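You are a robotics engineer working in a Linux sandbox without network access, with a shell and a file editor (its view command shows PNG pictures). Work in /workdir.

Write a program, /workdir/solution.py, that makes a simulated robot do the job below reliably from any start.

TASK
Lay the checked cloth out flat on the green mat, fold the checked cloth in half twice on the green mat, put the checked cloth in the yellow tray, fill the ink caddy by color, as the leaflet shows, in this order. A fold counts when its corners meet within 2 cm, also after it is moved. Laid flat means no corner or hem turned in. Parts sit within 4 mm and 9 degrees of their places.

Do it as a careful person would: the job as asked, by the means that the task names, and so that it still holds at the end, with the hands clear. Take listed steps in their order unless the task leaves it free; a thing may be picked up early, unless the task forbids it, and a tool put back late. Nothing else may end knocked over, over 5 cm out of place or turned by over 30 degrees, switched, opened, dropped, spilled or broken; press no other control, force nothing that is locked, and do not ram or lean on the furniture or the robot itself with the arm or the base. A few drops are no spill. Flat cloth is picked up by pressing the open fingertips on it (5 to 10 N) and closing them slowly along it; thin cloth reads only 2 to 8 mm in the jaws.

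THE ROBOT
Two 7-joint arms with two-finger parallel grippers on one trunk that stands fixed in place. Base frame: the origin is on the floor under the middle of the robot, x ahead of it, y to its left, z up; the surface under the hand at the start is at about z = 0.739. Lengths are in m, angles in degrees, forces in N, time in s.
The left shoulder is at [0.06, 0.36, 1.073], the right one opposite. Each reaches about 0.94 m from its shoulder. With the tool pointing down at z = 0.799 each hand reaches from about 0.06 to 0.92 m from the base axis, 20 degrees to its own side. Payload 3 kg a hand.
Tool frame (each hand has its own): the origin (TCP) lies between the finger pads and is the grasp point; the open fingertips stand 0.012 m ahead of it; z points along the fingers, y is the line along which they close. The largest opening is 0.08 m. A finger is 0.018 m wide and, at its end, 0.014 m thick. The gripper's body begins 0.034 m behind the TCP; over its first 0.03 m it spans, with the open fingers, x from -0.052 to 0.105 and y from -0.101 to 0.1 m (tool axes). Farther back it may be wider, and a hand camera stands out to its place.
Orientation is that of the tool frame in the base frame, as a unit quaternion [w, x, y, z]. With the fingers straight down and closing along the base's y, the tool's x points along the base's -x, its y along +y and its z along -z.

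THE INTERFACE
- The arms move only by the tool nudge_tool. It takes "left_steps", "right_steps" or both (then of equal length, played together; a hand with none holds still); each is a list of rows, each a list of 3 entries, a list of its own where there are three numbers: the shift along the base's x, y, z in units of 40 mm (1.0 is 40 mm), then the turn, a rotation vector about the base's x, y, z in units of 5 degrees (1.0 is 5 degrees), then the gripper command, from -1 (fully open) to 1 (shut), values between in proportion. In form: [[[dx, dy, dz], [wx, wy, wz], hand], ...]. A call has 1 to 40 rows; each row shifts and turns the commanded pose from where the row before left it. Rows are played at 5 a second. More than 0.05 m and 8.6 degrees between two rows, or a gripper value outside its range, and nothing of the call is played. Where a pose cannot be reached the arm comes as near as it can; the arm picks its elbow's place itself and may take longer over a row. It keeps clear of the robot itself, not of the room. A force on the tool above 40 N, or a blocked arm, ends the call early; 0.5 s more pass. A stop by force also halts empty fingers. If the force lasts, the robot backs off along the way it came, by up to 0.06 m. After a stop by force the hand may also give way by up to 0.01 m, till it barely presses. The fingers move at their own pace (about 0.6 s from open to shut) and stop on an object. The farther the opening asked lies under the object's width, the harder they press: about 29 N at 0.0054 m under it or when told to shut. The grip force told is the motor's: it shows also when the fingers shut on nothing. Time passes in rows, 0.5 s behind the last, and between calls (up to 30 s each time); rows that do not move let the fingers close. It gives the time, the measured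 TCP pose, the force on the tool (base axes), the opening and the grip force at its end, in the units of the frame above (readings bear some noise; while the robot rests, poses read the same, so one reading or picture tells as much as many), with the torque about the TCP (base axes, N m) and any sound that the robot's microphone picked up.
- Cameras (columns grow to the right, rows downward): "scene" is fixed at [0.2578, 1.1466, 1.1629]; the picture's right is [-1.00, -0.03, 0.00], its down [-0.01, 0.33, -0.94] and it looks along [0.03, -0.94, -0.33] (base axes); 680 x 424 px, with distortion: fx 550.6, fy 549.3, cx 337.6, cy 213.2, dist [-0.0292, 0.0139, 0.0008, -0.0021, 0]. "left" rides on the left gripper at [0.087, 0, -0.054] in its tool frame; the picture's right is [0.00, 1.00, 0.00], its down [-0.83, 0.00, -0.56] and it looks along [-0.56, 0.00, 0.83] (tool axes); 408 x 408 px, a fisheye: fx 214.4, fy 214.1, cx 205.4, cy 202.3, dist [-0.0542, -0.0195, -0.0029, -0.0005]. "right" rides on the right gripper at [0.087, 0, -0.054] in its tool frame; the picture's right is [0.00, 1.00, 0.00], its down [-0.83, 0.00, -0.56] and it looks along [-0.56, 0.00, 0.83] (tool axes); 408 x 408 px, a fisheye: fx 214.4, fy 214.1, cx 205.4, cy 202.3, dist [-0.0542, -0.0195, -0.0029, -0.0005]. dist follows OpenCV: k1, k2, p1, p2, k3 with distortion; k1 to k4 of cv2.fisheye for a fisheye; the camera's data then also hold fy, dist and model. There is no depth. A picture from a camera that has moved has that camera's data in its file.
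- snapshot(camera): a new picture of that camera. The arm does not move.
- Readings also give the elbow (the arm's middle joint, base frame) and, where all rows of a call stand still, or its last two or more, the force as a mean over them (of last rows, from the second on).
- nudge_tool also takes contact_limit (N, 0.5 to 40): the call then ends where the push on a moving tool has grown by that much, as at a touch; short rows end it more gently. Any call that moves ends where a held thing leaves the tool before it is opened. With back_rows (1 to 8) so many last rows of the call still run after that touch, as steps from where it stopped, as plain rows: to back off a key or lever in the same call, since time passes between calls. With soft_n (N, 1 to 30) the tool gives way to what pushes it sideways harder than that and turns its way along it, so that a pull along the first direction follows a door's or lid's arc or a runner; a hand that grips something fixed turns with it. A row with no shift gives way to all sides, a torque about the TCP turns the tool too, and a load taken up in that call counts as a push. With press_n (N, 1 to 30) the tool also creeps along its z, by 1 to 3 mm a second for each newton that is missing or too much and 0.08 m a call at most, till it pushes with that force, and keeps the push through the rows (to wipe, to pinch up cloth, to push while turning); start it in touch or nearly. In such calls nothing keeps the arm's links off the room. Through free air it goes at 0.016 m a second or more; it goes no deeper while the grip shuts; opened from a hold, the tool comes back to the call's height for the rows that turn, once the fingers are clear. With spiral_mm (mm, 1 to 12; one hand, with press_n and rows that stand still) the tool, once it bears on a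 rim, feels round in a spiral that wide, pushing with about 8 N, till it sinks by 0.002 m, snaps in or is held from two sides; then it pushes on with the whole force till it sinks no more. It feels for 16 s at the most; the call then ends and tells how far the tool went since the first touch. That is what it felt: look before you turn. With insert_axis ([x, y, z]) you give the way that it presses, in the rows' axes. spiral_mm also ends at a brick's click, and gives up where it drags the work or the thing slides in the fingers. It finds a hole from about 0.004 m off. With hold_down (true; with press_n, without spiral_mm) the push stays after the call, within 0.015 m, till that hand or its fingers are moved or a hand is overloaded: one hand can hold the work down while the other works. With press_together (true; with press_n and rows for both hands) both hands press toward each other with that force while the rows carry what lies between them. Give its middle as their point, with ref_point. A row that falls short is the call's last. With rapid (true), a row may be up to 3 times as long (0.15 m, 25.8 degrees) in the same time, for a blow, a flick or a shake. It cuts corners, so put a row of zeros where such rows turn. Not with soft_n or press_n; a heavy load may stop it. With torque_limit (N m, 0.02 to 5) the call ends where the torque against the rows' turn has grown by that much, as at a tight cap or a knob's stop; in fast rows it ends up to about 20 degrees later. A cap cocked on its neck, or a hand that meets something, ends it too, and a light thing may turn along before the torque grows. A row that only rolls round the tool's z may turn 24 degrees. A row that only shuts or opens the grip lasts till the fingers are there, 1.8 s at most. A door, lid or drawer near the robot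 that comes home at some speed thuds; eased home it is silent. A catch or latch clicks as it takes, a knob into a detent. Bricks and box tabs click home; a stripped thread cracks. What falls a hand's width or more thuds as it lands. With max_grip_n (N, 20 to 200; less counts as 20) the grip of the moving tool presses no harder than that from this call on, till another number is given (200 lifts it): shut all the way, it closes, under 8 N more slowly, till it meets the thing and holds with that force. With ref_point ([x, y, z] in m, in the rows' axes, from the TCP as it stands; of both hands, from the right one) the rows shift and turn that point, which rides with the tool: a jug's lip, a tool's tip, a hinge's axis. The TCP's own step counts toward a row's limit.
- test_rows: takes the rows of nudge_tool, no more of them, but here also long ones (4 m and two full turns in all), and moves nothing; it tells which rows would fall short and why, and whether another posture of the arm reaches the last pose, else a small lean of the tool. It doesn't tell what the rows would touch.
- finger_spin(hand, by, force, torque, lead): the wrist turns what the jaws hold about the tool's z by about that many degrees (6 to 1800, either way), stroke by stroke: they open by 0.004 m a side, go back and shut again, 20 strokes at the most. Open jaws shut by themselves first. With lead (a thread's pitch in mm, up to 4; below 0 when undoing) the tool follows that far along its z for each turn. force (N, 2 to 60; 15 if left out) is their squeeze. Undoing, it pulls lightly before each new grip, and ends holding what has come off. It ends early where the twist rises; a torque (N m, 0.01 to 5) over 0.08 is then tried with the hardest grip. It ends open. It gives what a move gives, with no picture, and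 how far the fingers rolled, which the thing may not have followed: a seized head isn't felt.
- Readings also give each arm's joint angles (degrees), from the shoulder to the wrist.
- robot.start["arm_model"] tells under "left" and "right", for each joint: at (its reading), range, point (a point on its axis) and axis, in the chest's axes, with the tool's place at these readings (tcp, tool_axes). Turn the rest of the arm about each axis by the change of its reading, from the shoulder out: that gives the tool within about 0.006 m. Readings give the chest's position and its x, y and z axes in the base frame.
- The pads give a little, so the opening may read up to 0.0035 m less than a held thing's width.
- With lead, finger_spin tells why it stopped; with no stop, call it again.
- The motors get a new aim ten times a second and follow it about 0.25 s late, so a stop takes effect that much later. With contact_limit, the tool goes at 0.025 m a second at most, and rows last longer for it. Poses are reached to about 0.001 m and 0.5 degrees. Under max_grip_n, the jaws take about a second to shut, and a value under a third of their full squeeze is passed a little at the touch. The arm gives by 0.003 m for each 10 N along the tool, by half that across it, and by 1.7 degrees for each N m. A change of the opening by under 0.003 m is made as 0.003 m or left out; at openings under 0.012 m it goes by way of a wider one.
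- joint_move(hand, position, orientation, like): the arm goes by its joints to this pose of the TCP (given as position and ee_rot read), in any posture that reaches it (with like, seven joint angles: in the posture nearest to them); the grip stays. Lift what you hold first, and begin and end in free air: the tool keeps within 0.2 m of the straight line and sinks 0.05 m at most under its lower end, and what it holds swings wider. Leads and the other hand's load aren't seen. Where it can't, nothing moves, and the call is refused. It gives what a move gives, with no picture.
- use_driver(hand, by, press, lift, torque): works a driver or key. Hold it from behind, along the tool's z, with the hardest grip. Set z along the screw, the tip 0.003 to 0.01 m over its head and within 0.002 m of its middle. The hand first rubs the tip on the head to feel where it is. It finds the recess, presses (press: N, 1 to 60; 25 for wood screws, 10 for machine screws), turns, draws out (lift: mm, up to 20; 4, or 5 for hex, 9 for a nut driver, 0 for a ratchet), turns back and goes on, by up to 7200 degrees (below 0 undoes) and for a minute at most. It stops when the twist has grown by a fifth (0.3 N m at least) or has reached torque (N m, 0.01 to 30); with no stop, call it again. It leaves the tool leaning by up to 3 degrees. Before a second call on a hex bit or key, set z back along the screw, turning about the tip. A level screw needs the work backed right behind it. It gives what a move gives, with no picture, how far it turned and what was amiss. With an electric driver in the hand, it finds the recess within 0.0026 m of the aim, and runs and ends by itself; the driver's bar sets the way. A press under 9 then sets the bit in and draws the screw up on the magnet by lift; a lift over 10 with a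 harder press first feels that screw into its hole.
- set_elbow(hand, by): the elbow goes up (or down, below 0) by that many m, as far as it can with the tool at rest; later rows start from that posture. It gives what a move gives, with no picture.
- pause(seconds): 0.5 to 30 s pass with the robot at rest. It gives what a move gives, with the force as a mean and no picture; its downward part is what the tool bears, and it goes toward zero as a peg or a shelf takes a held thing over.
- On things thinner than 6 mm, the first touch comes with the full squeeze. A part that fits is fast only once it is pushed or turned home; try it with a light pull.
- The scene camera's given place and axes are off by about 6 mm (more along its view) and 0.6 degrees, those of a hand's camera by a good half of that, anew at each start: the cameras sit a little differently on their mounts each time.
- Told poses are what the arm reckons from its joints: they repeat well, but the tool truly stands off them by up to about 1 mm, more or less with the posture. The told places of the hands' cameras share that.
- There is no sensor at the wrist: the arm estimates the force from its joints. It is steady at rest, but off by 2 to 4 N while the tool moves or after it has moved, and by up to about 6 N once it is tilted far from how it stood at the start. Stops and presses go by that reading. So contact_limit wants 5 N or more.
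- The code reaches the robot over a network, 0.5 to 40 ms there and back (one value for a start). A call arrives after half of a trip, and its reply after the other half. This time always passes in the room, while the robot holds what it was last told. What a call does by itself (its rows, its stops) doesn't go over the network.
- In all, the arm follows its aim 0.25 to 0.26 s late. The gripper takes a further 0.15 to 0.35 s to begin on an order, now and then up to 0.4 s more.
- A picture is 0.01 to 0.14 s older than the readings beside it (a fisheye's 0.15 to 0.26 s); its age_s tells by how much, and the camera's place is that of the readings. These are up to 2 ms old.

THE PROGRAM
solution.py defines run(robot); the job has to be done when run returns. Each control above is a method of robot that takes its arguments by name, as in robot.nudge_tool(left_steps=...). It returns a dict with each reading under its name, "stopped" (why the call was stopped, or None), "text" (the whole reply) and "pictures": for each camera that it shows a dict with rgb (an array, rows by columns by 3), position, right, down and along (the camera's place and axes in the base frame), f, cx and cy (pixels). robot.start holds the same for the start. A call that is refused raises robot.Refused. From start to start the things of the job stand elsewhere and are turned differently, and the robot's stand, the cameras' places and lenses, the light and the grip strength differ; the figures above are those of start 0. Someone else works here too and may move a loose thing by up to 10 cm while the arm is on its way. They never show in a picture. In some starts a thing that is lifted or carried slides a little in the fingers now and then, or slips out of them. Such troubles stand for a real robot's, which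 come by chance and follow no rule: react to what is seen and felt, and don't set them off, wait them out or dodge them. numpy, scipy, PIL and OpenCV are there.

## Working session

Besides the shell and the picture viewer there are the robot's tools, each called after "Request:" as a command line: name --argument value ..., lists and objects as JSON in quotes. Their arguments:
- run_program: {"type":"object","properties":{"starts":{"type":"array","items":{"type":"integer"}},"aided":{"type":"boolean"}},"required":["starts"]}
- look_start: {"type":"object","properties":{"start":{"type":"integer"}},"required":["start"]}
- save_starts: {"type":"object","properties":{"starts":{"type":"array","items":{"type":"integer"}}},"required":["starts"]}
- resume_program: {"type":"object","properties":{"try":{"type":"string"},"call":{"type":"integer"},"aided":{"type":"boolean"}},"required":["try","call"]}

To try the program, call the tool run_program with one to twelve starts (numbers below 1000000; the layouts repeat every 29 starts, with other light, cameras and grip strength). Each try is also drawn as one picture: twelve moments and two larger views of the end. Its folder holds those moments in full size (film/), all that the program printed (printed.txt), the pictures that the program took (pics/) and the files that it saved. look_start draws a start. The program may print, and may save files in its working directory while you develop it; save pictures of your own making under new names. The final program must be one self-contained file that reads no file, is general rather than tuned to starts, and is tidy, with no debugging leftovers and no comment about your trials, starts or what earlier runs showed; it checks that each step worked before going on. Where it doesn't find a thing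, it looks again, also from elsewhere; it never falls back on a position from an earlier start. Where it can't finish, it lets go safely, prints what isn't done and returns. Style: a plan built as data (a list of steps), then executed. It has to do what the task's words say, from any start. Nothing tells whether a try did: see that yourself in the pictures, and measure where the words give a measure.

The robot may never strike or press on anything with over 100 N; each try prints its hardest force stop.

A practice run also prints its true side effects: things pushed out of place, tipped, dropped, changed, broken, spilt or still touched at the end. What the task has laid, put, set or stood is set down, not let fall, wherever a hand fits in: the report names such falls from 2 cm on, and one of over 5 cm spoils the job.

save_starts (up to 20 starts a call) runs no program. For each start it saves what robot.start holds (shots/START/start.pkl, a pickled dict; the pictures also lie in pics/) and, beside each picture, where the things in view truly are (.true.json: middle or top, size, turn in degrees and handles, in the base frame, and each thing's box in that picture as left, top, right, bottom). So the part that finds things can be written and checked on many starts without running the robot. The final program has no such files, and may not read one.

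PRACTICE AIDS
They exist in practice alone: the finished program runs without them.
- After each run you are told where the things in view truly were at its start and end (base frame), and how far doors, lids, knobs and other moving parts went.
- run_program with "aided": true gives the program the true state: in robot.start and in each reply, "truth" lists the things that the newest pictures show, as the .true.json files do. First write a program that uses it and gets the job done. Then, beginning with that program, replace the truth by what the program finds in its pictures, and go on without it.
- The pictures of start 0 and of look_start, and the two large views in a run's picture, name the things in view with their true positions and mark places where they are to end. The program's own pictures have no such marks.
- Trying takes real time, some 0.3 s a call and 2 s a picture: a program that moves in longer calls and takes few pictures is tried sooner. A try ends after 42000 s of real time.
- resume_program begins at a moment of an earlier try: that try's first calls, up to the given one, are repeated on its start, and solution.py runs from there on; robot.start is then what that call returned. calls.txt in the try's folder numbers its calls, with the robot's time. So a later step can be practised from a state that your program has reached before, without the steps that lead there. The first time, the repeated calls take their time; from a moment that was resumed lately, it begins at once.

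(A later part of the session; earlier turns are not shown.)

```bash
cd /workdir && ls src exp tools && wc -l src/* && cat src/63_heap.py && cat src/66_steps.py
```

```text
exp:
60_cloth_0104.txt
base0.py
cal_0.pkl
cal_1.pkl
cal_10.pkl
cal_11.pkl
cal_116.pkl
cal_117.pkl
cal_118.pkl
cal_119.pkl
cal_12.pkl
cal_121.pkl
cal_123.pkl
cal_124.pkl
cal_125.pkl
cal_126.pkl
cal_127.pkl
cal_128.pkl
cal_13.pkl
cal_130.pkl
cal_14.pkl
cal_15.pkl
cal_16.pkl
cal_17.pkl
cal_18.pkl
cal_19.pkl
cal_2.pkl
cal_20.pkl
cal_203.pkl
cal_204.pkl
cal_205.pkl
cal_206.pkl
cal_208.pkl
cal_21.pkl
cal_211.pkl
cal_212.pkl
cal_213.pkl
cal_214.pkl
cal_215.pkl
cal_216.pkl
cal_217.pkl
cal_22.pkl
cal_23.pkl
cal_24.pkl
cal_25.pkl
cal_26.pkl
cal_27.pkl
cal_28.pkl
cal_29.pkl
cal_3.pkl
cal_30.pkl
cal_31.pkl
cal_32.pkl
cal_4.pkl
cal_5.pkl
cal_51.pkl
cal_53.pkl
cal_6.pkl
cal_7.pkl
cal_8.pkl
cal_80.pkl
cal_9.pkl
dev.py
devc.py
devh.py
devp.py
devs.py
e1.py
e10.py
e11.py
e12.py
e13.py
e14.py
e15.py
e16.py
e17.py
e18.py
e19.py
e2.py
e20.py
e21.py
e22.py
e23.py
e24.py
e25.py
e26.py
e27.py
e3.py
e30.py
e31.py
e32.py
e33.py
e34.py
e35.py
e36.py
e4.py
e40.py
e41.py
e42.py
e43.py
e44.py
e45.py
e46.py
e47.py
e48.py
e49.py
e5.py
e50.py
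e51.py
e52.py
e53.py
e54.py
e55.py
e56.py
e57.py
e58.py
e59.py
e6.py
e60.py
e61.py
e7.py
e70.py
e8.py
e9.py
k
layouts.pkl
lib1.py
smooth_method.txt

src:
00_head.py
10_geometry.py
20_camera.py
30_arms.py
40_table.py
50_sight.py
60_cloth.py
63_heap.py
66_steps.py
70_parts.py
80_caddy.py
90_plan.py

tools:
build.sh
c1.py
c10.py
c2.py
c3.py
c4.py
c5.py
c6.py
c7.py
c8.py
c9.py
common.py
cs.py
ed.py
f2.py
fm.py
fs.sh
h.py
h2.py
hv.sh
lg.sh
pv.py
sn.py
sol.py
st.sh
sv.sh
t1.py
t10.py
t11.py
t2.py
t3.py
t4.py
t5.py
t9.py
tc.py
z1.py
z2.py
z3.py
z4.py
z5.py
zm.py
    34 src/00_head.py
   172 src/10_geometry.py
    76 src/20_camera.py
   140 src/30_arms.py
   261 src/40_table.py
   119 src/50_sight.py
   171 src/60_cloth.py
   100 src/63_heap.py
   236 src/66_steps.py
   305 src/70_parts.py
   420 src/80_caddy.py
    58 src/90_plan.py
  2092 total


class Spreader:
    """Passes a crumpled cloth from hand to hand until it hangs by two neighbouring corners, and lays it on the mat."""

    def __init__(self, fingers):
        self.fingers, self.table, self.arms = fingers, fingers.table, fingers.arms

    def is_clear(self, hand, pose):
        """Whether the gripper keeps off the leaflet, the things to the right of the mat and the other hand."""
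        table, other = self.table, self.arms.pose(OTHER[hand])
        corners = pose.p + pose.r.apply(BODY_CORNERS)
        (x, y), z = table.mat.local(corners).T, corners[:, 2] - table.z
        return ((x - z / LEAFLET_SLOPE).max() < MAT_SIZE[0] / 2 and not np.any((y < -0.21) & (z < 0.07))
                and (self.arms.asked_opening[OTHER[hand]] or pose.gap(other)[0] > 0.17))

    def grips(self, hand, sight, tips, width):
        """The poses in which the hand can pinch the cloth just inside of one of the tips, in their order."""
        table = self.table
        for tip in tips:
            inward = sight.inward(tip)
            spot = tip + (width / 2 + 0.016) * inward
            for swing in (0, 20, -20, 40, -40, 60, -60, 180):
                r = table.leaning(hand, [spot], angle_of(inward) + 90 * SIDE[hand] + swing)
                pose = on_tips(spot, table.mat_z, r)
                if table.mat.local(tip)[0] > table.edge and not table.shortfall(hand, [spot], r) and self.is_clear(hand, pose):
                    yield pose

    def take_tip(self, hand, spot, yaw, away_from=None):
        """Looks at the spot and pinches the cloth as far as it can from a point, or else from the cloth's middle."""
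        table, fingers = self.table, self.fingers
        for width in (0.056, 0.074):
            sight = Sight(table, [table.look_at(hand, spot, 0.25, table.mat.yaw + yaw)], 0.008)
            distances = np.linalg.norm(sight.outline - (sight.middle if away_from is None else away_from), axis=1)
            pose = next(self.grips(hand, sight, sight.outline[np.argsort(-distances)[::5]], width), None)
            if pose:
                fingers.hover({hand: pose}, width, 0.13)
                fingers.pinch({hand: pose}, width)
                if fingers.holding([hand]):
                    return
        raise Trouble("the fingers get no hold of the cloth")

    def lay(self, spots, heights, yaws):
        """Lays the hanging cloth down trailing, each hand going through its spots at those heights."""
        table, paths = self.table, {}
        for hand, local in spots.items():
            way = at(table.mat.world(local), 0) + np.outer(table.mat_z + np.array(heights), UP)
            r = table.leaning(hand, way[:, :2], table.mat.yaw + yaws[hand])
            paths[hand] = [self.arms.within_reach(hand, on_tips(point, point[2], r), 0.005)
                           for point in (*np.linspace(way[0], way[1], 18, endpoint=False), *np.linspace(way[1], way[2], 6))]
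        self.fingers.draw({hand: path[0] for hand, path in paths.items()}, 0.15)
        self.fingers.carry(paths)

    def trail(self, hand):
        """Lets the cloth hang from one hand and lays it across the mat, so that its lowest tip points to the other hand."""
        self.arms.lift([hand], 0.2)
        self.table.make_room(hand, self.table.mat.world([0.0, 0.09 - 0.24 * SIDE[hand]]))
        self.lay({hand: [[-0.05, 0.09 + y * SIDE[hand]] for y in (-0.24, 0.14, 0.2)]}, (0.42, 0.05, 0.02), {hand: 0})

    def stretch(self):
        """Lifts the cloth with both hands, draws it taut and lays it down; gives the distance between the hands."""
        table, arms, mat = self.table, self.arms, self.table.mat
        yaws = {hand: -20 * SIDE[hand] for hand in HANDS}

        def span():
            return np.linalg.norm(arms.pose("left").tip - arms.pose("right").tip)

        def apart(distance):
            return {hand: on_tips(mat.world([0.0, 0.06 + SIDE[hand] * distance / 2]), table.mat_z + 0.3, facing(mat.yaw + yaws[hand]))
                    for hand in HANDS}

        arms.lift(HANDS, 0.1)
        self.fingers.draw(apart(max(span() - 0.03, 0.17)), 0.15)
        arms.glide(apart(1.4 * CLOTH_SIDE), 0.025, contact_limit=6)
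        taut = span()
        self.lay({hand: [[x, 0.05 + SIDE[hand] * (taut - 0.012) / 2] for x in (0.12, -0.09, -0.14)] for hand in HANDS},
                 (0.27, 0.05, 0.015), yaws)
        return taut

    def spread(self, sight):
        table, fingers, arms, mat = self.table, self.fingers, self.arms, self.table.mat
        hand = table.nearer_hand(sight.middle)
        self.take_tip(hand, sight.middle, 0)
        for _ in range(5):
            self.trail(hand)
            held = arms.pose(hand)
            self.take_tip(OTHER[hand], mat.world([-0.05, 0.09 - 0.17 * SIDE[hand]]), 0, held.p[:2])
            if held.gap(arms.pose(OTHER[hand]))[0] > 0.23 and not any(fingers.holding([h], 3.6) for h in HANDS):
                break
            fingers.let_go([hand], mat.axes[1] * SIDE[hand])
            hand = OTHER[hand]
        else:
            raise Trouble("the cloth does not open out")
        for _ in range(3):
            if self.stretch() < 0.27:
                break
            fingers.let_go([hand], -mat.axes[0])
            self.take_tip(hand, mat.world([0.03, 0.05 + 0.08 * SIDE[hand]]), -45 * SIDE[hand], mat.world([-1.0, 0.05]))
        for hand in HANDS:
            fingers.unpleat([hand], heading(mat.yaw + 70 * SIDE[hand]))


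class Cloth:
    """The steps of the job that concern the cloth."""
    SPOTS = ((-0.07, 0.34), (-0.05, 0.0), (-0.07, 0.55), (-0.07, -0.25))
    TRAY_SPOTS = ((0.15, 0.34), (0.05, 0.42), (0.22, 0.48), (0.1, 0.2))

    def __init__(self, table):
        self.table, self.arms, self.fingers = table, table.arms, Fingers(table)
        self.middle = self.folded = self.tray = None

    def look(self, spots, height=0.22, thickness=0.002, hand=None):
        hand = hand or self.table.nearer_hand(np.mean(spots, 0))
        return Sight(self.table, [self.table.look_at(hand, xy, height, self.table.mat.yaw) for xy in spots], thickness)

    def find(self):
        """Looks for the loose cloth where it should be or is likely to be, until it is seen from right above."""
        mat = self.table.mat
        for spot in ([] if self.middle is None else [self.middle]) + list(mat.world(self.SPOTS)):
            with suppress(Trouble):
                for _ in range(3):
                    sight = self.look([spot + 0.02 * mat.axes[0]], 0.3)
                    self.middle = sight.middle
                    if np.linalg.norm(sight.middle - spot) < 0.07:
                        return sight
                    spot = sight.middle
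        raise Trouble("the cloth is not to be seen")

    def look_at_mat(self):
        return self.look(self.table.mat.world(HOME + [[-0.04, 0.0], [0.06, 0.0]]), 0.27)

    def lies_on_mat(self, sight, size, slack):
        """Whether the cloth lies on the mat as a full rectangle of about that size."""
        return (np.abs(np.sort(sight.rect.size) - size).max() < slack and sight.corner_gaps().max() < slack + 0.005
                and self.table.mat.inset(sight.outline).min() > 0)

    def is_flat(self):
        return self.lies_on_mat(self.look_at_mat(), CLOTH_SIDE, 0.01)

    def is_halved(self):
        return self.lies_on_mat(self.look_at_folded(), [CLOTH_SIDE / 2, CLOTH_SIDE - 0.005], 0.01)

    def is_quartered(self):
        return self.lies_on_mat(self.look_at_folded(), CLOTH_SIDE / 2, 0.014)

    def is_stowed(self):
        self.find_tray()
        sight = self.look([self.tray.centre], 0.22, 0.008)
        return self.tray.inset(sight.outline).min() > -0.01 and sight.rect.size.max() < CLOTH_SIDE / 2 + 0.03

    def look_at_folded(self):
        """Finds the folded cloth anew. Its frame runs along the first fold and has that on its left."""
        spots = [[-0.1, 0.0], [0.1, 0.0]] if self.folded.size[0] > 0.2 else [[0.0, 0.0]]
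        sight = self.look(self.folded.world(spots), 0.22, 0.005)
        self.folded = sight.rect.seen_along(self.folded.yaw)
        return sight

    def push_over_step(self, sight):
        """Pushes the spread cloth's leading hem onto the mat. The hem climbs the mat's edge only if it meets it aslant."""
        table, mat = self.table, self.table.mat
        near, far = sight.corners()[2:]
        hem = Rect(far, sight.rect.size, angle_of(far - near))
        yaw = hem.yaw if mat.inset(far) > 0.003 else mat.yaw + 14
        frames = [hem, Rect(far, hem.size, yaw), Rect(far - mat.axes[1] * (0.028 - mat.inset(far)), hem.size, yaw)]
        short_of_mat = max(0.043 + 0.18 * np.sin(np.radians(yaw - mat.yaw)), 0.08)
        spots = [frame.world([-0.13, short_of_mat]) for frame in frames]
        hand, rs = table.stance(spots, [hem.yaw + 90])
        table.make_room(hand, spots[-1])
        self.fingers.slide({hand: [on_tips(xy, table.z, turn(UP, frame.yaw - hem.yaw) * r)
                                   for xy, frame, r in zip(spots, frames, rs)]}, 0.07, squeeze=0.005)

    def draw_onto_mat(self, sight):
        """Slides the spread cloth by its leading corner past the tray and onto the mat, as far as one hand reaches."""
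        table, mat, hem = self.table, self.table.mat, sight.far_hem()
        inward = np.array([-0.016, 0.007])
        start = mat.local(sight.corners()[3] + inward @ hem.axes)
        goal = HOME + inward + np.array([0.5, -0.5]) * CLOTH_SIDE - [0.06, 0.0]
        bend = np.array([min(start[0], goal[0] - 0.05), min(start[1], goal[1] + 0.03)])
        spots = mat.world([*np.linspace(start, bend, 4), goal])
        skews = max(wrap(hem.yaw - mat.yaw), 0) * np.array([1.0, 0.7, 0.4, 0.1, 0.1])
        for count in range(len(spots), 1, -1):
            hand, rs = table.stance(spots[:count], [mat.yaw + 90])
            if all(r.apply(UP)[2] < -0.98 for r in rs):
                break
        table.make_room(hand, min(spots[:count], key=lambda xy: SIDE[hand] * xy[1]))
        self.fingers.slide({hand: [on_tips(xy, table.mat_z, turn(UP, skew) * r) for xy, skew, r in zip(spots, skews, rs)]})
        self.middle = spots[count - 1] + np.array([-0.12, 0.15]) @ mat.axes

    def square_up(self, sight):
        """Draws the spread cloth taut and to its place on the mat by its two far corners."""
        table, mat, hem = self.table, self.table.mat, sight.far_hem()
        ways = {}
        for hand, corner in zip(HANDS, sight.corners()[[0, 3]]):
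            inward = np.array([-0.025, -0.03 * SIDE[hand]])
            start = corner + inward @ hem.axes
            goal = mat.world(HOME + inward + np.array([1, SIDE[hand]]) * (CLOTH_SIDE / 2 + 0.002))
            _, (r, _) = table.stance([goal, start], [mat.yaw - SIDE[hand] * yaw for yaw in (35, 60, 90)], [hand])
            ways[hand] = [on_tips(start, table.mat_z, turn(UP, hem.yaw - mat.yaw) * r), on_tips(goal, table.mat_z, r)]
        table.travel({hand: way[0].shifted([0, 0.05 * SIDE[hand], 0.12]) for hand, way in ways.items()})
        self.fingers.slide(ways)

    def lay_flat(self):
        mat = self.table.mat
        for _ in range(5):
            sight = self.find()
            corner = sight.corners()[3]
            if mat.inset(corner) < 0.012:
                self.push_over_step(sight)
            elif mat.local(corner)[1] > HOME[1] - CLOTH_SIDE / 2 + 0.02:
                self.draw_onto_mat(sight)
            else:
                return self.square_up(self.look_at_mat())
        raise Trouble("the cloth does not come onto the mat")

    def fold_once(self):
        """Lifts the cloth by its middle line, so that the halves hang together, and lays it down trailing."""
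        table, fingers, mat = self.table, self.fingers, self.table.mat
        piece = self.look_at_mat().rect
        lane = Rect(mat.world(HOME + [np.clip(0.565 - mat.centre[0], -0.015, 0.065), 0.0]), MAT_SIZE, mat.yaw)
        self.folded = Rect(lane.world([-0.03, 0.0]), np.array([1.0, 0.5]) * CLOTH_SIDE, lane.yaw + 90)
        aside = {hand: 0.086 * SIDE[hand] for hand in HANDS}
        upright = {hand: table.leaning(hand, lane.world([[x, aside[hand]] for x in (-0.1, 0.1)]),
                                       lane.yaw - 90 * SIDE[hand], 10.0) for hand in HANDS}

        def pose(hand, frame, along, height):
            return on_tips(frame.world([along, aside[hand]]), table.mat_z + height,
                           turn(UP, frame.yaw - lane.yaw) * upright[hand])

        table.travel({hand: pose(hand, piece, 0, 0.13).shifted([0, 0.06 * SIDE[hand], 0]) for hand in HANDS}, PLEAT_WIDTH)
        grips = {hand: pose(hand, piece, Sight(table, [self.arms.picture(hand)]).halfway(piece, aside[hand]), 0)
                 for hand in HANDS}
        fingers.hover(grips, PLEAT_WIDTH)
        fingers.pinch(grips, PLEAT_WIDTH)
        fingers.draw({hand: pose(hand, piece, 0.02, 0.08) for hand in HANDS})
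        fingers.draw({hand: pose(hand, lane, 0.11, 0.16) for hand in HANDS})
        fingers.carry({hand: [pose(hand, lane, along, np.interp(along, [-0.08, 0.04, 0.12], [0.008, 0.115, 0.138]))
                              for along in np.linspace(0.1, -0.1, 23)] for hand in HANDS})
        fingers.let_go(HANDS, -lane.axes[0])
        fingers.pat(lane.world([[-0.108, y] for y in np.linspace(0.12, -0.12, 4)]), lane.yaw, 2)

    def choose_hold(self, goals):
        """The easiest way to take an end at the table's edge: the hold, the lane to take it in and the tilt at its goals.

        Goals gives, for a hold and the end's frame, the poses to be reached under each tilt, the best tilt first.
        """
        table, options = self.table, []
        for hand, yaw, lean, lane in product(HANDS, (90, -90), (0, -12), np.linspace(-0.09, 0.09, 7)):
            hold, end = Hold(hand, yaw, lean), table.mat.shifted([table.edge - OVERHANG, lane])
            takes = [hold.pose(end, 0.0, table.z + height, 30, FULL_OPENING) for height in (-0.03, 0.1)]
            for rank, (tilt, poses) in enumerate(goals(hold, end).items()):
                reserve = self.arms.reserve(hand, *takes, *poses)
                strain = (200 * max(0.015 - reserve, 0) - 3 * min(reserve, 0.04) + 0.5 * rank - 0.04 * lean
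                          + 2 * abs(lane) + abs(self.arms.twist(hand, takes[0])) / 2000
                          + (yaw > 0 and lane < -0.06))
                options.append((strain, hold, lane, tilt))
        return min(options, key=lambda option: option[0])[1:]

    def over_edge(self, sight, end, overhang, lane, yaws):
        """Slides the cloth so that a frame on its end stands out over the table's edge; gives that frame as it then is."""
        table = self.table
        outline, middle, swing = end.local(sight.outline), end.local(sight.middle), self.folded.yaw - end.yaw
        goal = table.mat.shifted([table.edge - overhang, lane])
        for force in (5, 7, 9):
            self.fingers.turn_about(end.shifted(middle), goal.shifted(middle), yaws, force)
            self.folded = Rect(goal.world(middle), self.folded.size, goal.yaw + swing)
            sight = self.look([goal.world(middle + [0.02, 0.0])], 0.24, 0.004)
            end = sight.follow(goal.shifted(middle), goal.world(outline[outline[:, 0] > 0.05])).shifted(-middle)
            if abs(goal.local(end.centre)[0]) < 0.005 and abs(wrap(end.yaw - goal.yaw)) < 5:
                return end
        raise Trouble("the cloth does not slide to the table's edge")

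    def fold_again(self):
        """Turns the strip's right end to the table's edge, takes it there and lays it on the other end."""
        table, fingers, aside = self.table, self.fingers, -0.005
        z = table.mat_z + RELEASE_HEIGHT
        hold, lane, tilt = self.choose_hold(lambda hold, end: {
            tilt: [hold.pose(end, CLOTH_SIDE + 0.02, z, tilt, 0.04)] for tilt in (-34, -26, -18, -10, -2)})
        sight = self.look_at_folded()
        hind, length = sight.extent(self.folded, aside)[0], np.ptp(sight.extent(self.folded, -0.055))
        end = self.over_edge(sight, self.folded.shifted([hind, aside]), OVERHANG, lane, (90, -90))
        fingers.take_overhang(hold, end, OVERHANG + 0.001, 2)
        hand, goal = hold.hand, end.shifted([length, 0.0] - HEM)
        start, laid = self.arms.pose(hand), hold.pose(goal, 0.0, z, tilt)
        fingers.carry({hand: [start.towards(laid, share).raised(0.09 * np.sin(np.pi * share))
                              for share in np.sin(np.linspace(0.1, np.pi / 2, 28)) ** 2]})
        self.arms.play({hand: [(hold.pose(goal, opening, z, tilt, opening), opening)
                               for opening in np.linspace(0.012, 0.06, 11).repeat(2)]})
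        self.arms.lift([hand], 0.05)
        self.folded = Rect(end.world([0.75 * CLOTH_SIDE, -aside]), np.full(2, CLOTH_SIDE / 2), end.yaw)

    def find_tray(self):
        """Looks for the tray where it was last or is likely to be, and then once more from right above it."""
        table = self.table
        for spot in ([self.tray.centre] if self.tray else []) + list(table.mat.world(self.TRAY_SPOTS)):
            hand = table.nearer_hand(spot)
            tray = tray_in(table, table.look_at(hand, spot, 0.24 if self.tray else 0.3, table.mat.yaw))
            if tray and (not self.tray or np.linalg.norm(tray.centre - spot) > 0.02):
                tray = tray_in(table, table.look_at(hand, tray.centre, 0.22, table.mat.yaw))
            if tray:
                self.tray = tray.seen_along(table.mat.yaw)
                return
        raise Trouble("the tray is not to be seen")

    def into_tray(self, hold):
        """The way along the tray's diagonal on which the hanging packet comes to lie in it."""
        diagonal = Rect(self.tray.centre, self.tray.size, self.tray.yaw + 45)
        return [hold.pose(diagonal, along, self.table.z + TRAY_FLOOR + np.interp(along, *TRAY_WAY.T),
                          np.interp(along, [-0.06, -0.02], [20, 40]))
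                for along in np.linspace(TRAY_WAY[-1, 0], TRAY_WAY[0, 0], 18)]

    def stow(self):
        """Turns the packet's loose corners to the table's edge, takes them there and lays the packet trailing into the tray."""
        table, fingers, arms = self.table, self.fingers, self.arms
        floor = table.z + TRAY_FLOOR
        self.find_tray()
        hold, lane, tilt = self.choose_hold(lambda hold, end: {20: self.into_tray(hold)[::17]})
        sight = self.look_at_folded()
        corner = Rect(self.folded.corners()[3], self.folded.size, self.folded.yaw + 135)
        end = self.over_edge(sight, corner, CORNER_OVERHANG, lane, (90, -90, 0, 180))
        fingers.take_overhang(hold, end, CORNER_OVERHANG + 0.006, 4)
        hand = hold.hand
        for along, height in ((0.03, 0.07), (0.06, 0.14), (0.13, 0.22)):
            fingers.draw({hand: hold.pose(end, along, floor + height, 40)})
        for _ in range(3):
            fingers.draw({hand: self.into_tray(hold)[0].raised(0.06)})
            tray = tray_in(table, arms.picture(hand))
            if not tray or np.linalg.norm(tray.centre - self.tray.centre) < 0.015:
                break
            self.tray = tray.seen_along(self.tray.yaw)
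        fingers.draw({hand: self.into_tray(hold)[0]})
        fingers.carry({hand: self.into_tray(hold)})
        diagonal = Rect(self.tray.centre, self.tray.size, self.tray.yaw + 45)
        arms.play({hand: [(hold.pose(diagonal, TRAY_WAY[0, 0] - 0.7 * opening, floor + 0.012 + 0.3 * opening, tilt, opening), opening)
                          for opening in np.linspace(0.012, 0.036, 6)]})
        arms.lift([hand], 0.05)
```

```bash
cd /workdir && cat src/60_cloth.py && cat src/90_plan.py
```

```text
# ---------------------------------------------------------------- handling the cloth

HOME = np.array([0.0, 0.03])
PLEAT_WIDTH = 0.044
OVERHANG = 0.02
CORNER_OVERHANG = 0.027
HEM = np.array([0.037, 0.002])
RELEASE_HEIGHT = 0.027
TRAY_WAY = np.array([(-0.056, 0.012), (-0.04, 0.055), (0.005, 0.12), (0.085, 0.165)])
DIPS = ((30, 0.028), (25, 0.026), (22, 0.023), (19, 0.02), (17, 0.017), (14, 0.013))


@dataclass
class Hold:
    """How a hand takes an end of the folded cloth: turned by yaw and leant against that end's frame."""
    hand: str
    yaw: float
    lean: float

    def pose(self, frame, along, z, tilt, opening=0.0):
        """The fingers swung ahead by tilt, with the lower one's tip at a point of the frame's first axis."""
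        ahead, r = at(frame.axes[0], 0), facing(frame.yaw + self.yaw, self.lean)
        swing = turn(np.cross(ahead, UP), tilt)
        offset = ahead * np.sign(tilt) * opening / 2 - r.apply(UP) * FINGERTIP
        return Pose(at(frame.world([along, 0.0]), z) + swing.apply(offset), swing * r)


class Fingers:
    """What the fingers do to cloth: pinch, pat, slide and let go."""
    HOVER = 0.028

    def __init__(self, table):
        self.table, self.arms = table, table.arms

    def hover(self, poses, opening, clearance=0.09):
        self.table.travel({hand: pose.raised(self.HOVER) for hand, pose in poses.items()}, opening, clearance)

    def land(self, poses):
        for hand in poses:
            self.arms.swing_elbow_out(hand)
        self.arms.move({hand: pose.raised(0.009) for hand, pose in poses.items()}, 0.05)
        for hand, pose in poses.items():
            if not self.arms.touch_down(hand, pose.raised(-0.012)):
                raise Trouble("the fingers met no surface")

    def pinch(self, poses, width):
        """Presses the open fingers on the cloth and closes them along it."""
        self.land(poses)
        for _ in range(4):
            openings = np.linspace(width, 0.0, int(width / 0.0039) + 2).repeat(2)
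            if not self.arms.play({hand: [(Pose(self.arms.pose(hand).p, pose.r), opening) for opening in openings]
                                   for hand, pose in poses.items()}, press_n=8):
                break
            width = max(self.arms.opening(hand) for hand in poses)
        self.arms.move({hand: self.arms.pose(hand).raised(0.01) for hand in poses}, 0.05, opening=0.0)

    def holding(self, hands, layers=1):
        return all(self.arms.opening(hand) >= 0.8 * layers * CLOTH_THICKNESS for hand in hands)

    def carry(self, paths):
        """Takes the held cloth along a list of poses for each hand."""
        while self.arms.play({hand: [(pose, 0.0) for pose in path] for hand, path in paths.items()}):
            hand, path = next(iter(paths.items()))
            reached = int(np.argmin([self.arms.pose(hand).gap(pose)[0] for pose in path]))
            if not self.holding(paths) or reached == len(path) - 1:
                break
            paths = {hand: path[reached + 1:] for hand, path in paths.items()}
        if not self.holding(paths):
            raise Trouble("the cloth slipped from the fingers")

    def draw(self, goals, speed=0.1):
        self.arms.move(goals, speed, within=0.008)
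        if not self.holding(goals):
            raise Trouble("the cloth slipped from the fingers")

    def unpleat(self, hands, ahead):
        """Lets go with the fingers pressed down, so that the front one draws the pleat out ahead."""
        poses = {hand: self.arms.pose(hand) for hand in hands}
        self.land({hand: on_tips(pose.tip, self.table.mat_z, pose.r) for hand, pose in poses.items()})
        self.arms.play({hand: [(self.arms.pose(hand).shifted(at(ahead, 0) * 0.55 * opening), opening)
                               for opening in np.arange(0.012, 0.06, 0.005)] for hand in hands}, press_n=3)
        self.arms.lift(hands, self.HOVER)

    def let_go(self, hands, ahead):
        """Opens the fingers a little, towards the side that the held fold is to fall on."""
        self.arms.play({hand: [(self.arms.pose(hand).shifted(at(ahead, 0) * (opening / 2 - 0.004)), opening)
                               for opening in (0.012, 0.018, 0.024, 0.03)] for hand in hands})
        self.arms.lift(hands, 0.05)

    def pat(self, spots, yaw, layers, opening=0.02, floor=None):
        """Presses the cloth flat at each of the spots."""
        floor = self.table.mat_z if floor is None else floor
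        hand, rs = self.table.stance(spots, [yaw])
        self.table.make_room(hand, min(spots, key=lambda xy: SIDE[hand] * xy[1]))
        poses = [on_tips(xy, floor + layers * CLOTH_THICKNESS - 0.001, r) for xy, r in zip(spots, rs)]
        self.hover({hand: poses[0]}, opening)
        track = []
        for last, pose in zip(poses[:1] + poses, poses):
            shares = np.linspace(0, 1, int(np.ceil(np.max(np.divide(last.gap(pose), [0.04, 7])))) + 1)[1:]
            track += [last.towards(pose, share).raised(self.HOVER) for share in shares]
            track += [pose.raised(height) for height in (0.024, 0.014, 0.005, 0.0, 0.0, 0.0, 0.016, self.HOVER)]
        self.arms.play({hand: [(pose, opening) for pose in track]})

    def slide(self, ways, opening=0.012, force=8, squeeze=0.0):
        """Presses the fingertips on the cloth at the first of their poses, and slides it along through the others.

        A squeeze raises a low wave between the fingers.
        """
        starts = {hand: way[0] for hand, way in ways.items()}
        self.hover(starts, opening)
        self.land(starts)
        for leg in range(1, max(map(len, ways.values()))):
            distance, angle = np.max([way[leg - 1].gap(way[leg]) for way in ways.values()], 0)
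            shares = np.r_[0, np.linspace(0, 1, int(max(distance / 0.012, angle / 3, 3)) + 1)]
            sunk = {hand: self.arms.pose(hand).p[2] - way[leg - 1].p[2] for hand, way in ways.items()}
            if self.arms.play({hand: [(way[leg - 1].towards(way[leg], share).raised(sunk[hand]), opening - squeeze)
                                      for share in shares] for hand, way in ways.items()}, press_n=force):
                break
        self.arms.lift(ways, self.HOVER)

    def turn_about(self, start, goal, yaws, force):
        """Slides folded cloth from one frame to another, with the open fingers pressed on its middle."""
        table, swing = self.table, wrap(goal.yaw - start.yaw)

        def way(hand, yaw):
            r = table.leaning(hand, [start.centre], yaw - swing)
            return [on_tips(start.centre, table.mat_z, r), on_tips(goal.centre, table.mat_z, turn(UP, swing) * r)]

        def ease(option):
            hand, poses = option
            roll = self.arms.twist(hand, poses[1]) - self.arms.twist(hand, poses[0])
            return min(self.arms.reserve(hand, *poses), 0.1) - poses[0].r.apply(UP)[2] - (abs(roll - swing) > 180)

        hand, poses = max(((hand, way(hand, goal.yaw + yaw)) for yaw, hand in product(yaws, HANDS)), key=ease)
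        table.make_room(hand, min(start.centre, goal.centre, key=lambda xy: SIDE[hand] * xy[1]))
        self.slide({hand: poses}, 0.07, force)

    def take_overhang(self, hold, end, depth, layers):
        """Reaches under the end that stands out over the table's edge, turns it up and takes it that deep by its faces."""
        table, arms, hand = self.table, self.arms, hold.hand
        edge = table.edge - table.mat.local(end.centre)[0]
        table.make_room(hand, end.centre)
        table.travel({hand: hold.pose(end, -0.006, table.z + 0.05, 20, FULL_OPENING)}, FULL_OPENING)
        for tilt, dip in DIPS:
            way = [hold.pose(end, along, table.z + height, tilt, FULL_OPENING) for along, height in (
                (-0.006, 0.02), (-0.006, -dip), (min(dip * np.tan(np.radians(tilt)) - 0.002, edge - 0.004), -dip),
                (edge - 0.004, 0.002), (depth, 0.012))]
            if arms.can_reach(hand, [pose.raised(-0.005) for pose in way]):
                break
        for pose in way:
            arms.move({hand: pose}, 0.05)
        arms.play({hand: [(hold.pose(end, depth, table.z + 0.012, tilt, opening), opening)
                          for opening in np.r_[np.linspace(0.07, 0, 8), 0, 0, 0]]})
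        if not self.holding([hand], layers):
            raise Trouble("the fingers did not catch all layers of the cloth")

    def release(self):
        """Lays down on the mat whatever cloth the fingers hold, and lifts them clear."""
        table, arms, mat = self.table, self.arms, self.table.mat
        shut = [hand for hand in HANDS if not arms.asked_opening[hand]]
        held = {hand: arms.pose(hand) for hand in shut if self.holding([hand])}
        if held:
            middle = np.mean([pose.p[:2] for pose in held.values()], 0)
            shift = at(mat.world(np.clip(mat.local(middle), [-0.2, -0.1], [0.1, 0.1])) - middle, 0)
            arms.glide({hand: pose.shifted(shift) for hand, pose in held.items()}, 0.1)
            arms.glide({hand: pose.shifted(shift).raised(min(table.mat_z + 0.03 - pose.p[2], 0)) for hand, pose in held.items()}, 0.06)
        if shut:
            arms.set_opening(shut, FULL_OPENING)
        for hand in HANDS:
            if arms.pose(hand).p[2] < table.z + 0.1:
                arms.lift([hand], 0.1)


# ---------------------------------------------------------------- the plan

@dataclass
class Step:
    """A step of the job: what it is to bring about, how it is done and checked, and how the hands let go if it fails."""
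    goal: str
    act: Callable
    holds: Callable
    attempts: int
    let_go: Callable = lambda: None
    spoils_last: bool = False


def make_plan(robot):
    table = Table(Arms(robot))
    cloth, filler = Cloth(table), Filler(table)
    release = cloth.fingers.release
    return [
        Step("find the mat and the table's edge", table.survey, lambda: table.edge is not None, 3),
        Step("lay the cloth out flat on the mat", cloth.lay_flat, cloth.is_flat, 12, release),
        Step("fold the cloth in half", cloth.fold_once, cloth.is_halved, 5, release, spoils_last=True),
        Step("fold the cloth in half again", cloth.fold_again, cloth.is_quartered, 4, release, spoils_last=True),
        Step("put the cloth in the tray", cloth.stow, cloth.is_stowed, 3, release, spoils_last=True),
        Step("fill the ink caddy by colour", filler.fill, filler.is_filled, 10, filler.release),
        Step("take the hands clear", table.withdraw, table.hands_clear, 2),
    ]


def execute(plan, troubles):
    """Does the steps in order; after a failure it goes on from the last result that still holds. Gives the steps left."""
    def attempt(action):
        try:
            return action()
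        except troubles as trouble:
            print(f"Trouble: {trouble}")

    done = 0
    while done < len(plan) and plan[done].attempts:
        step = plan[done]
        step.attempts -= 1
        attempt(step.act)
        attempt(step.let_go)
        if attempt(step.holds):
            print(f"Done: {step.goal}")
            done += 1
        else:
            while plan[done].spoils_last and not attempt(plan[done - 1].holds):
                done -= 1
    return plan[done:]


def run(robot):
    *job, retreat = make_plan(robot)
    troubles = (Trouble, robot.Refused)
    for step in execute(job, troubles) + execute([retreat], troubles):
        print(f"Not done: {step.goal}")
```

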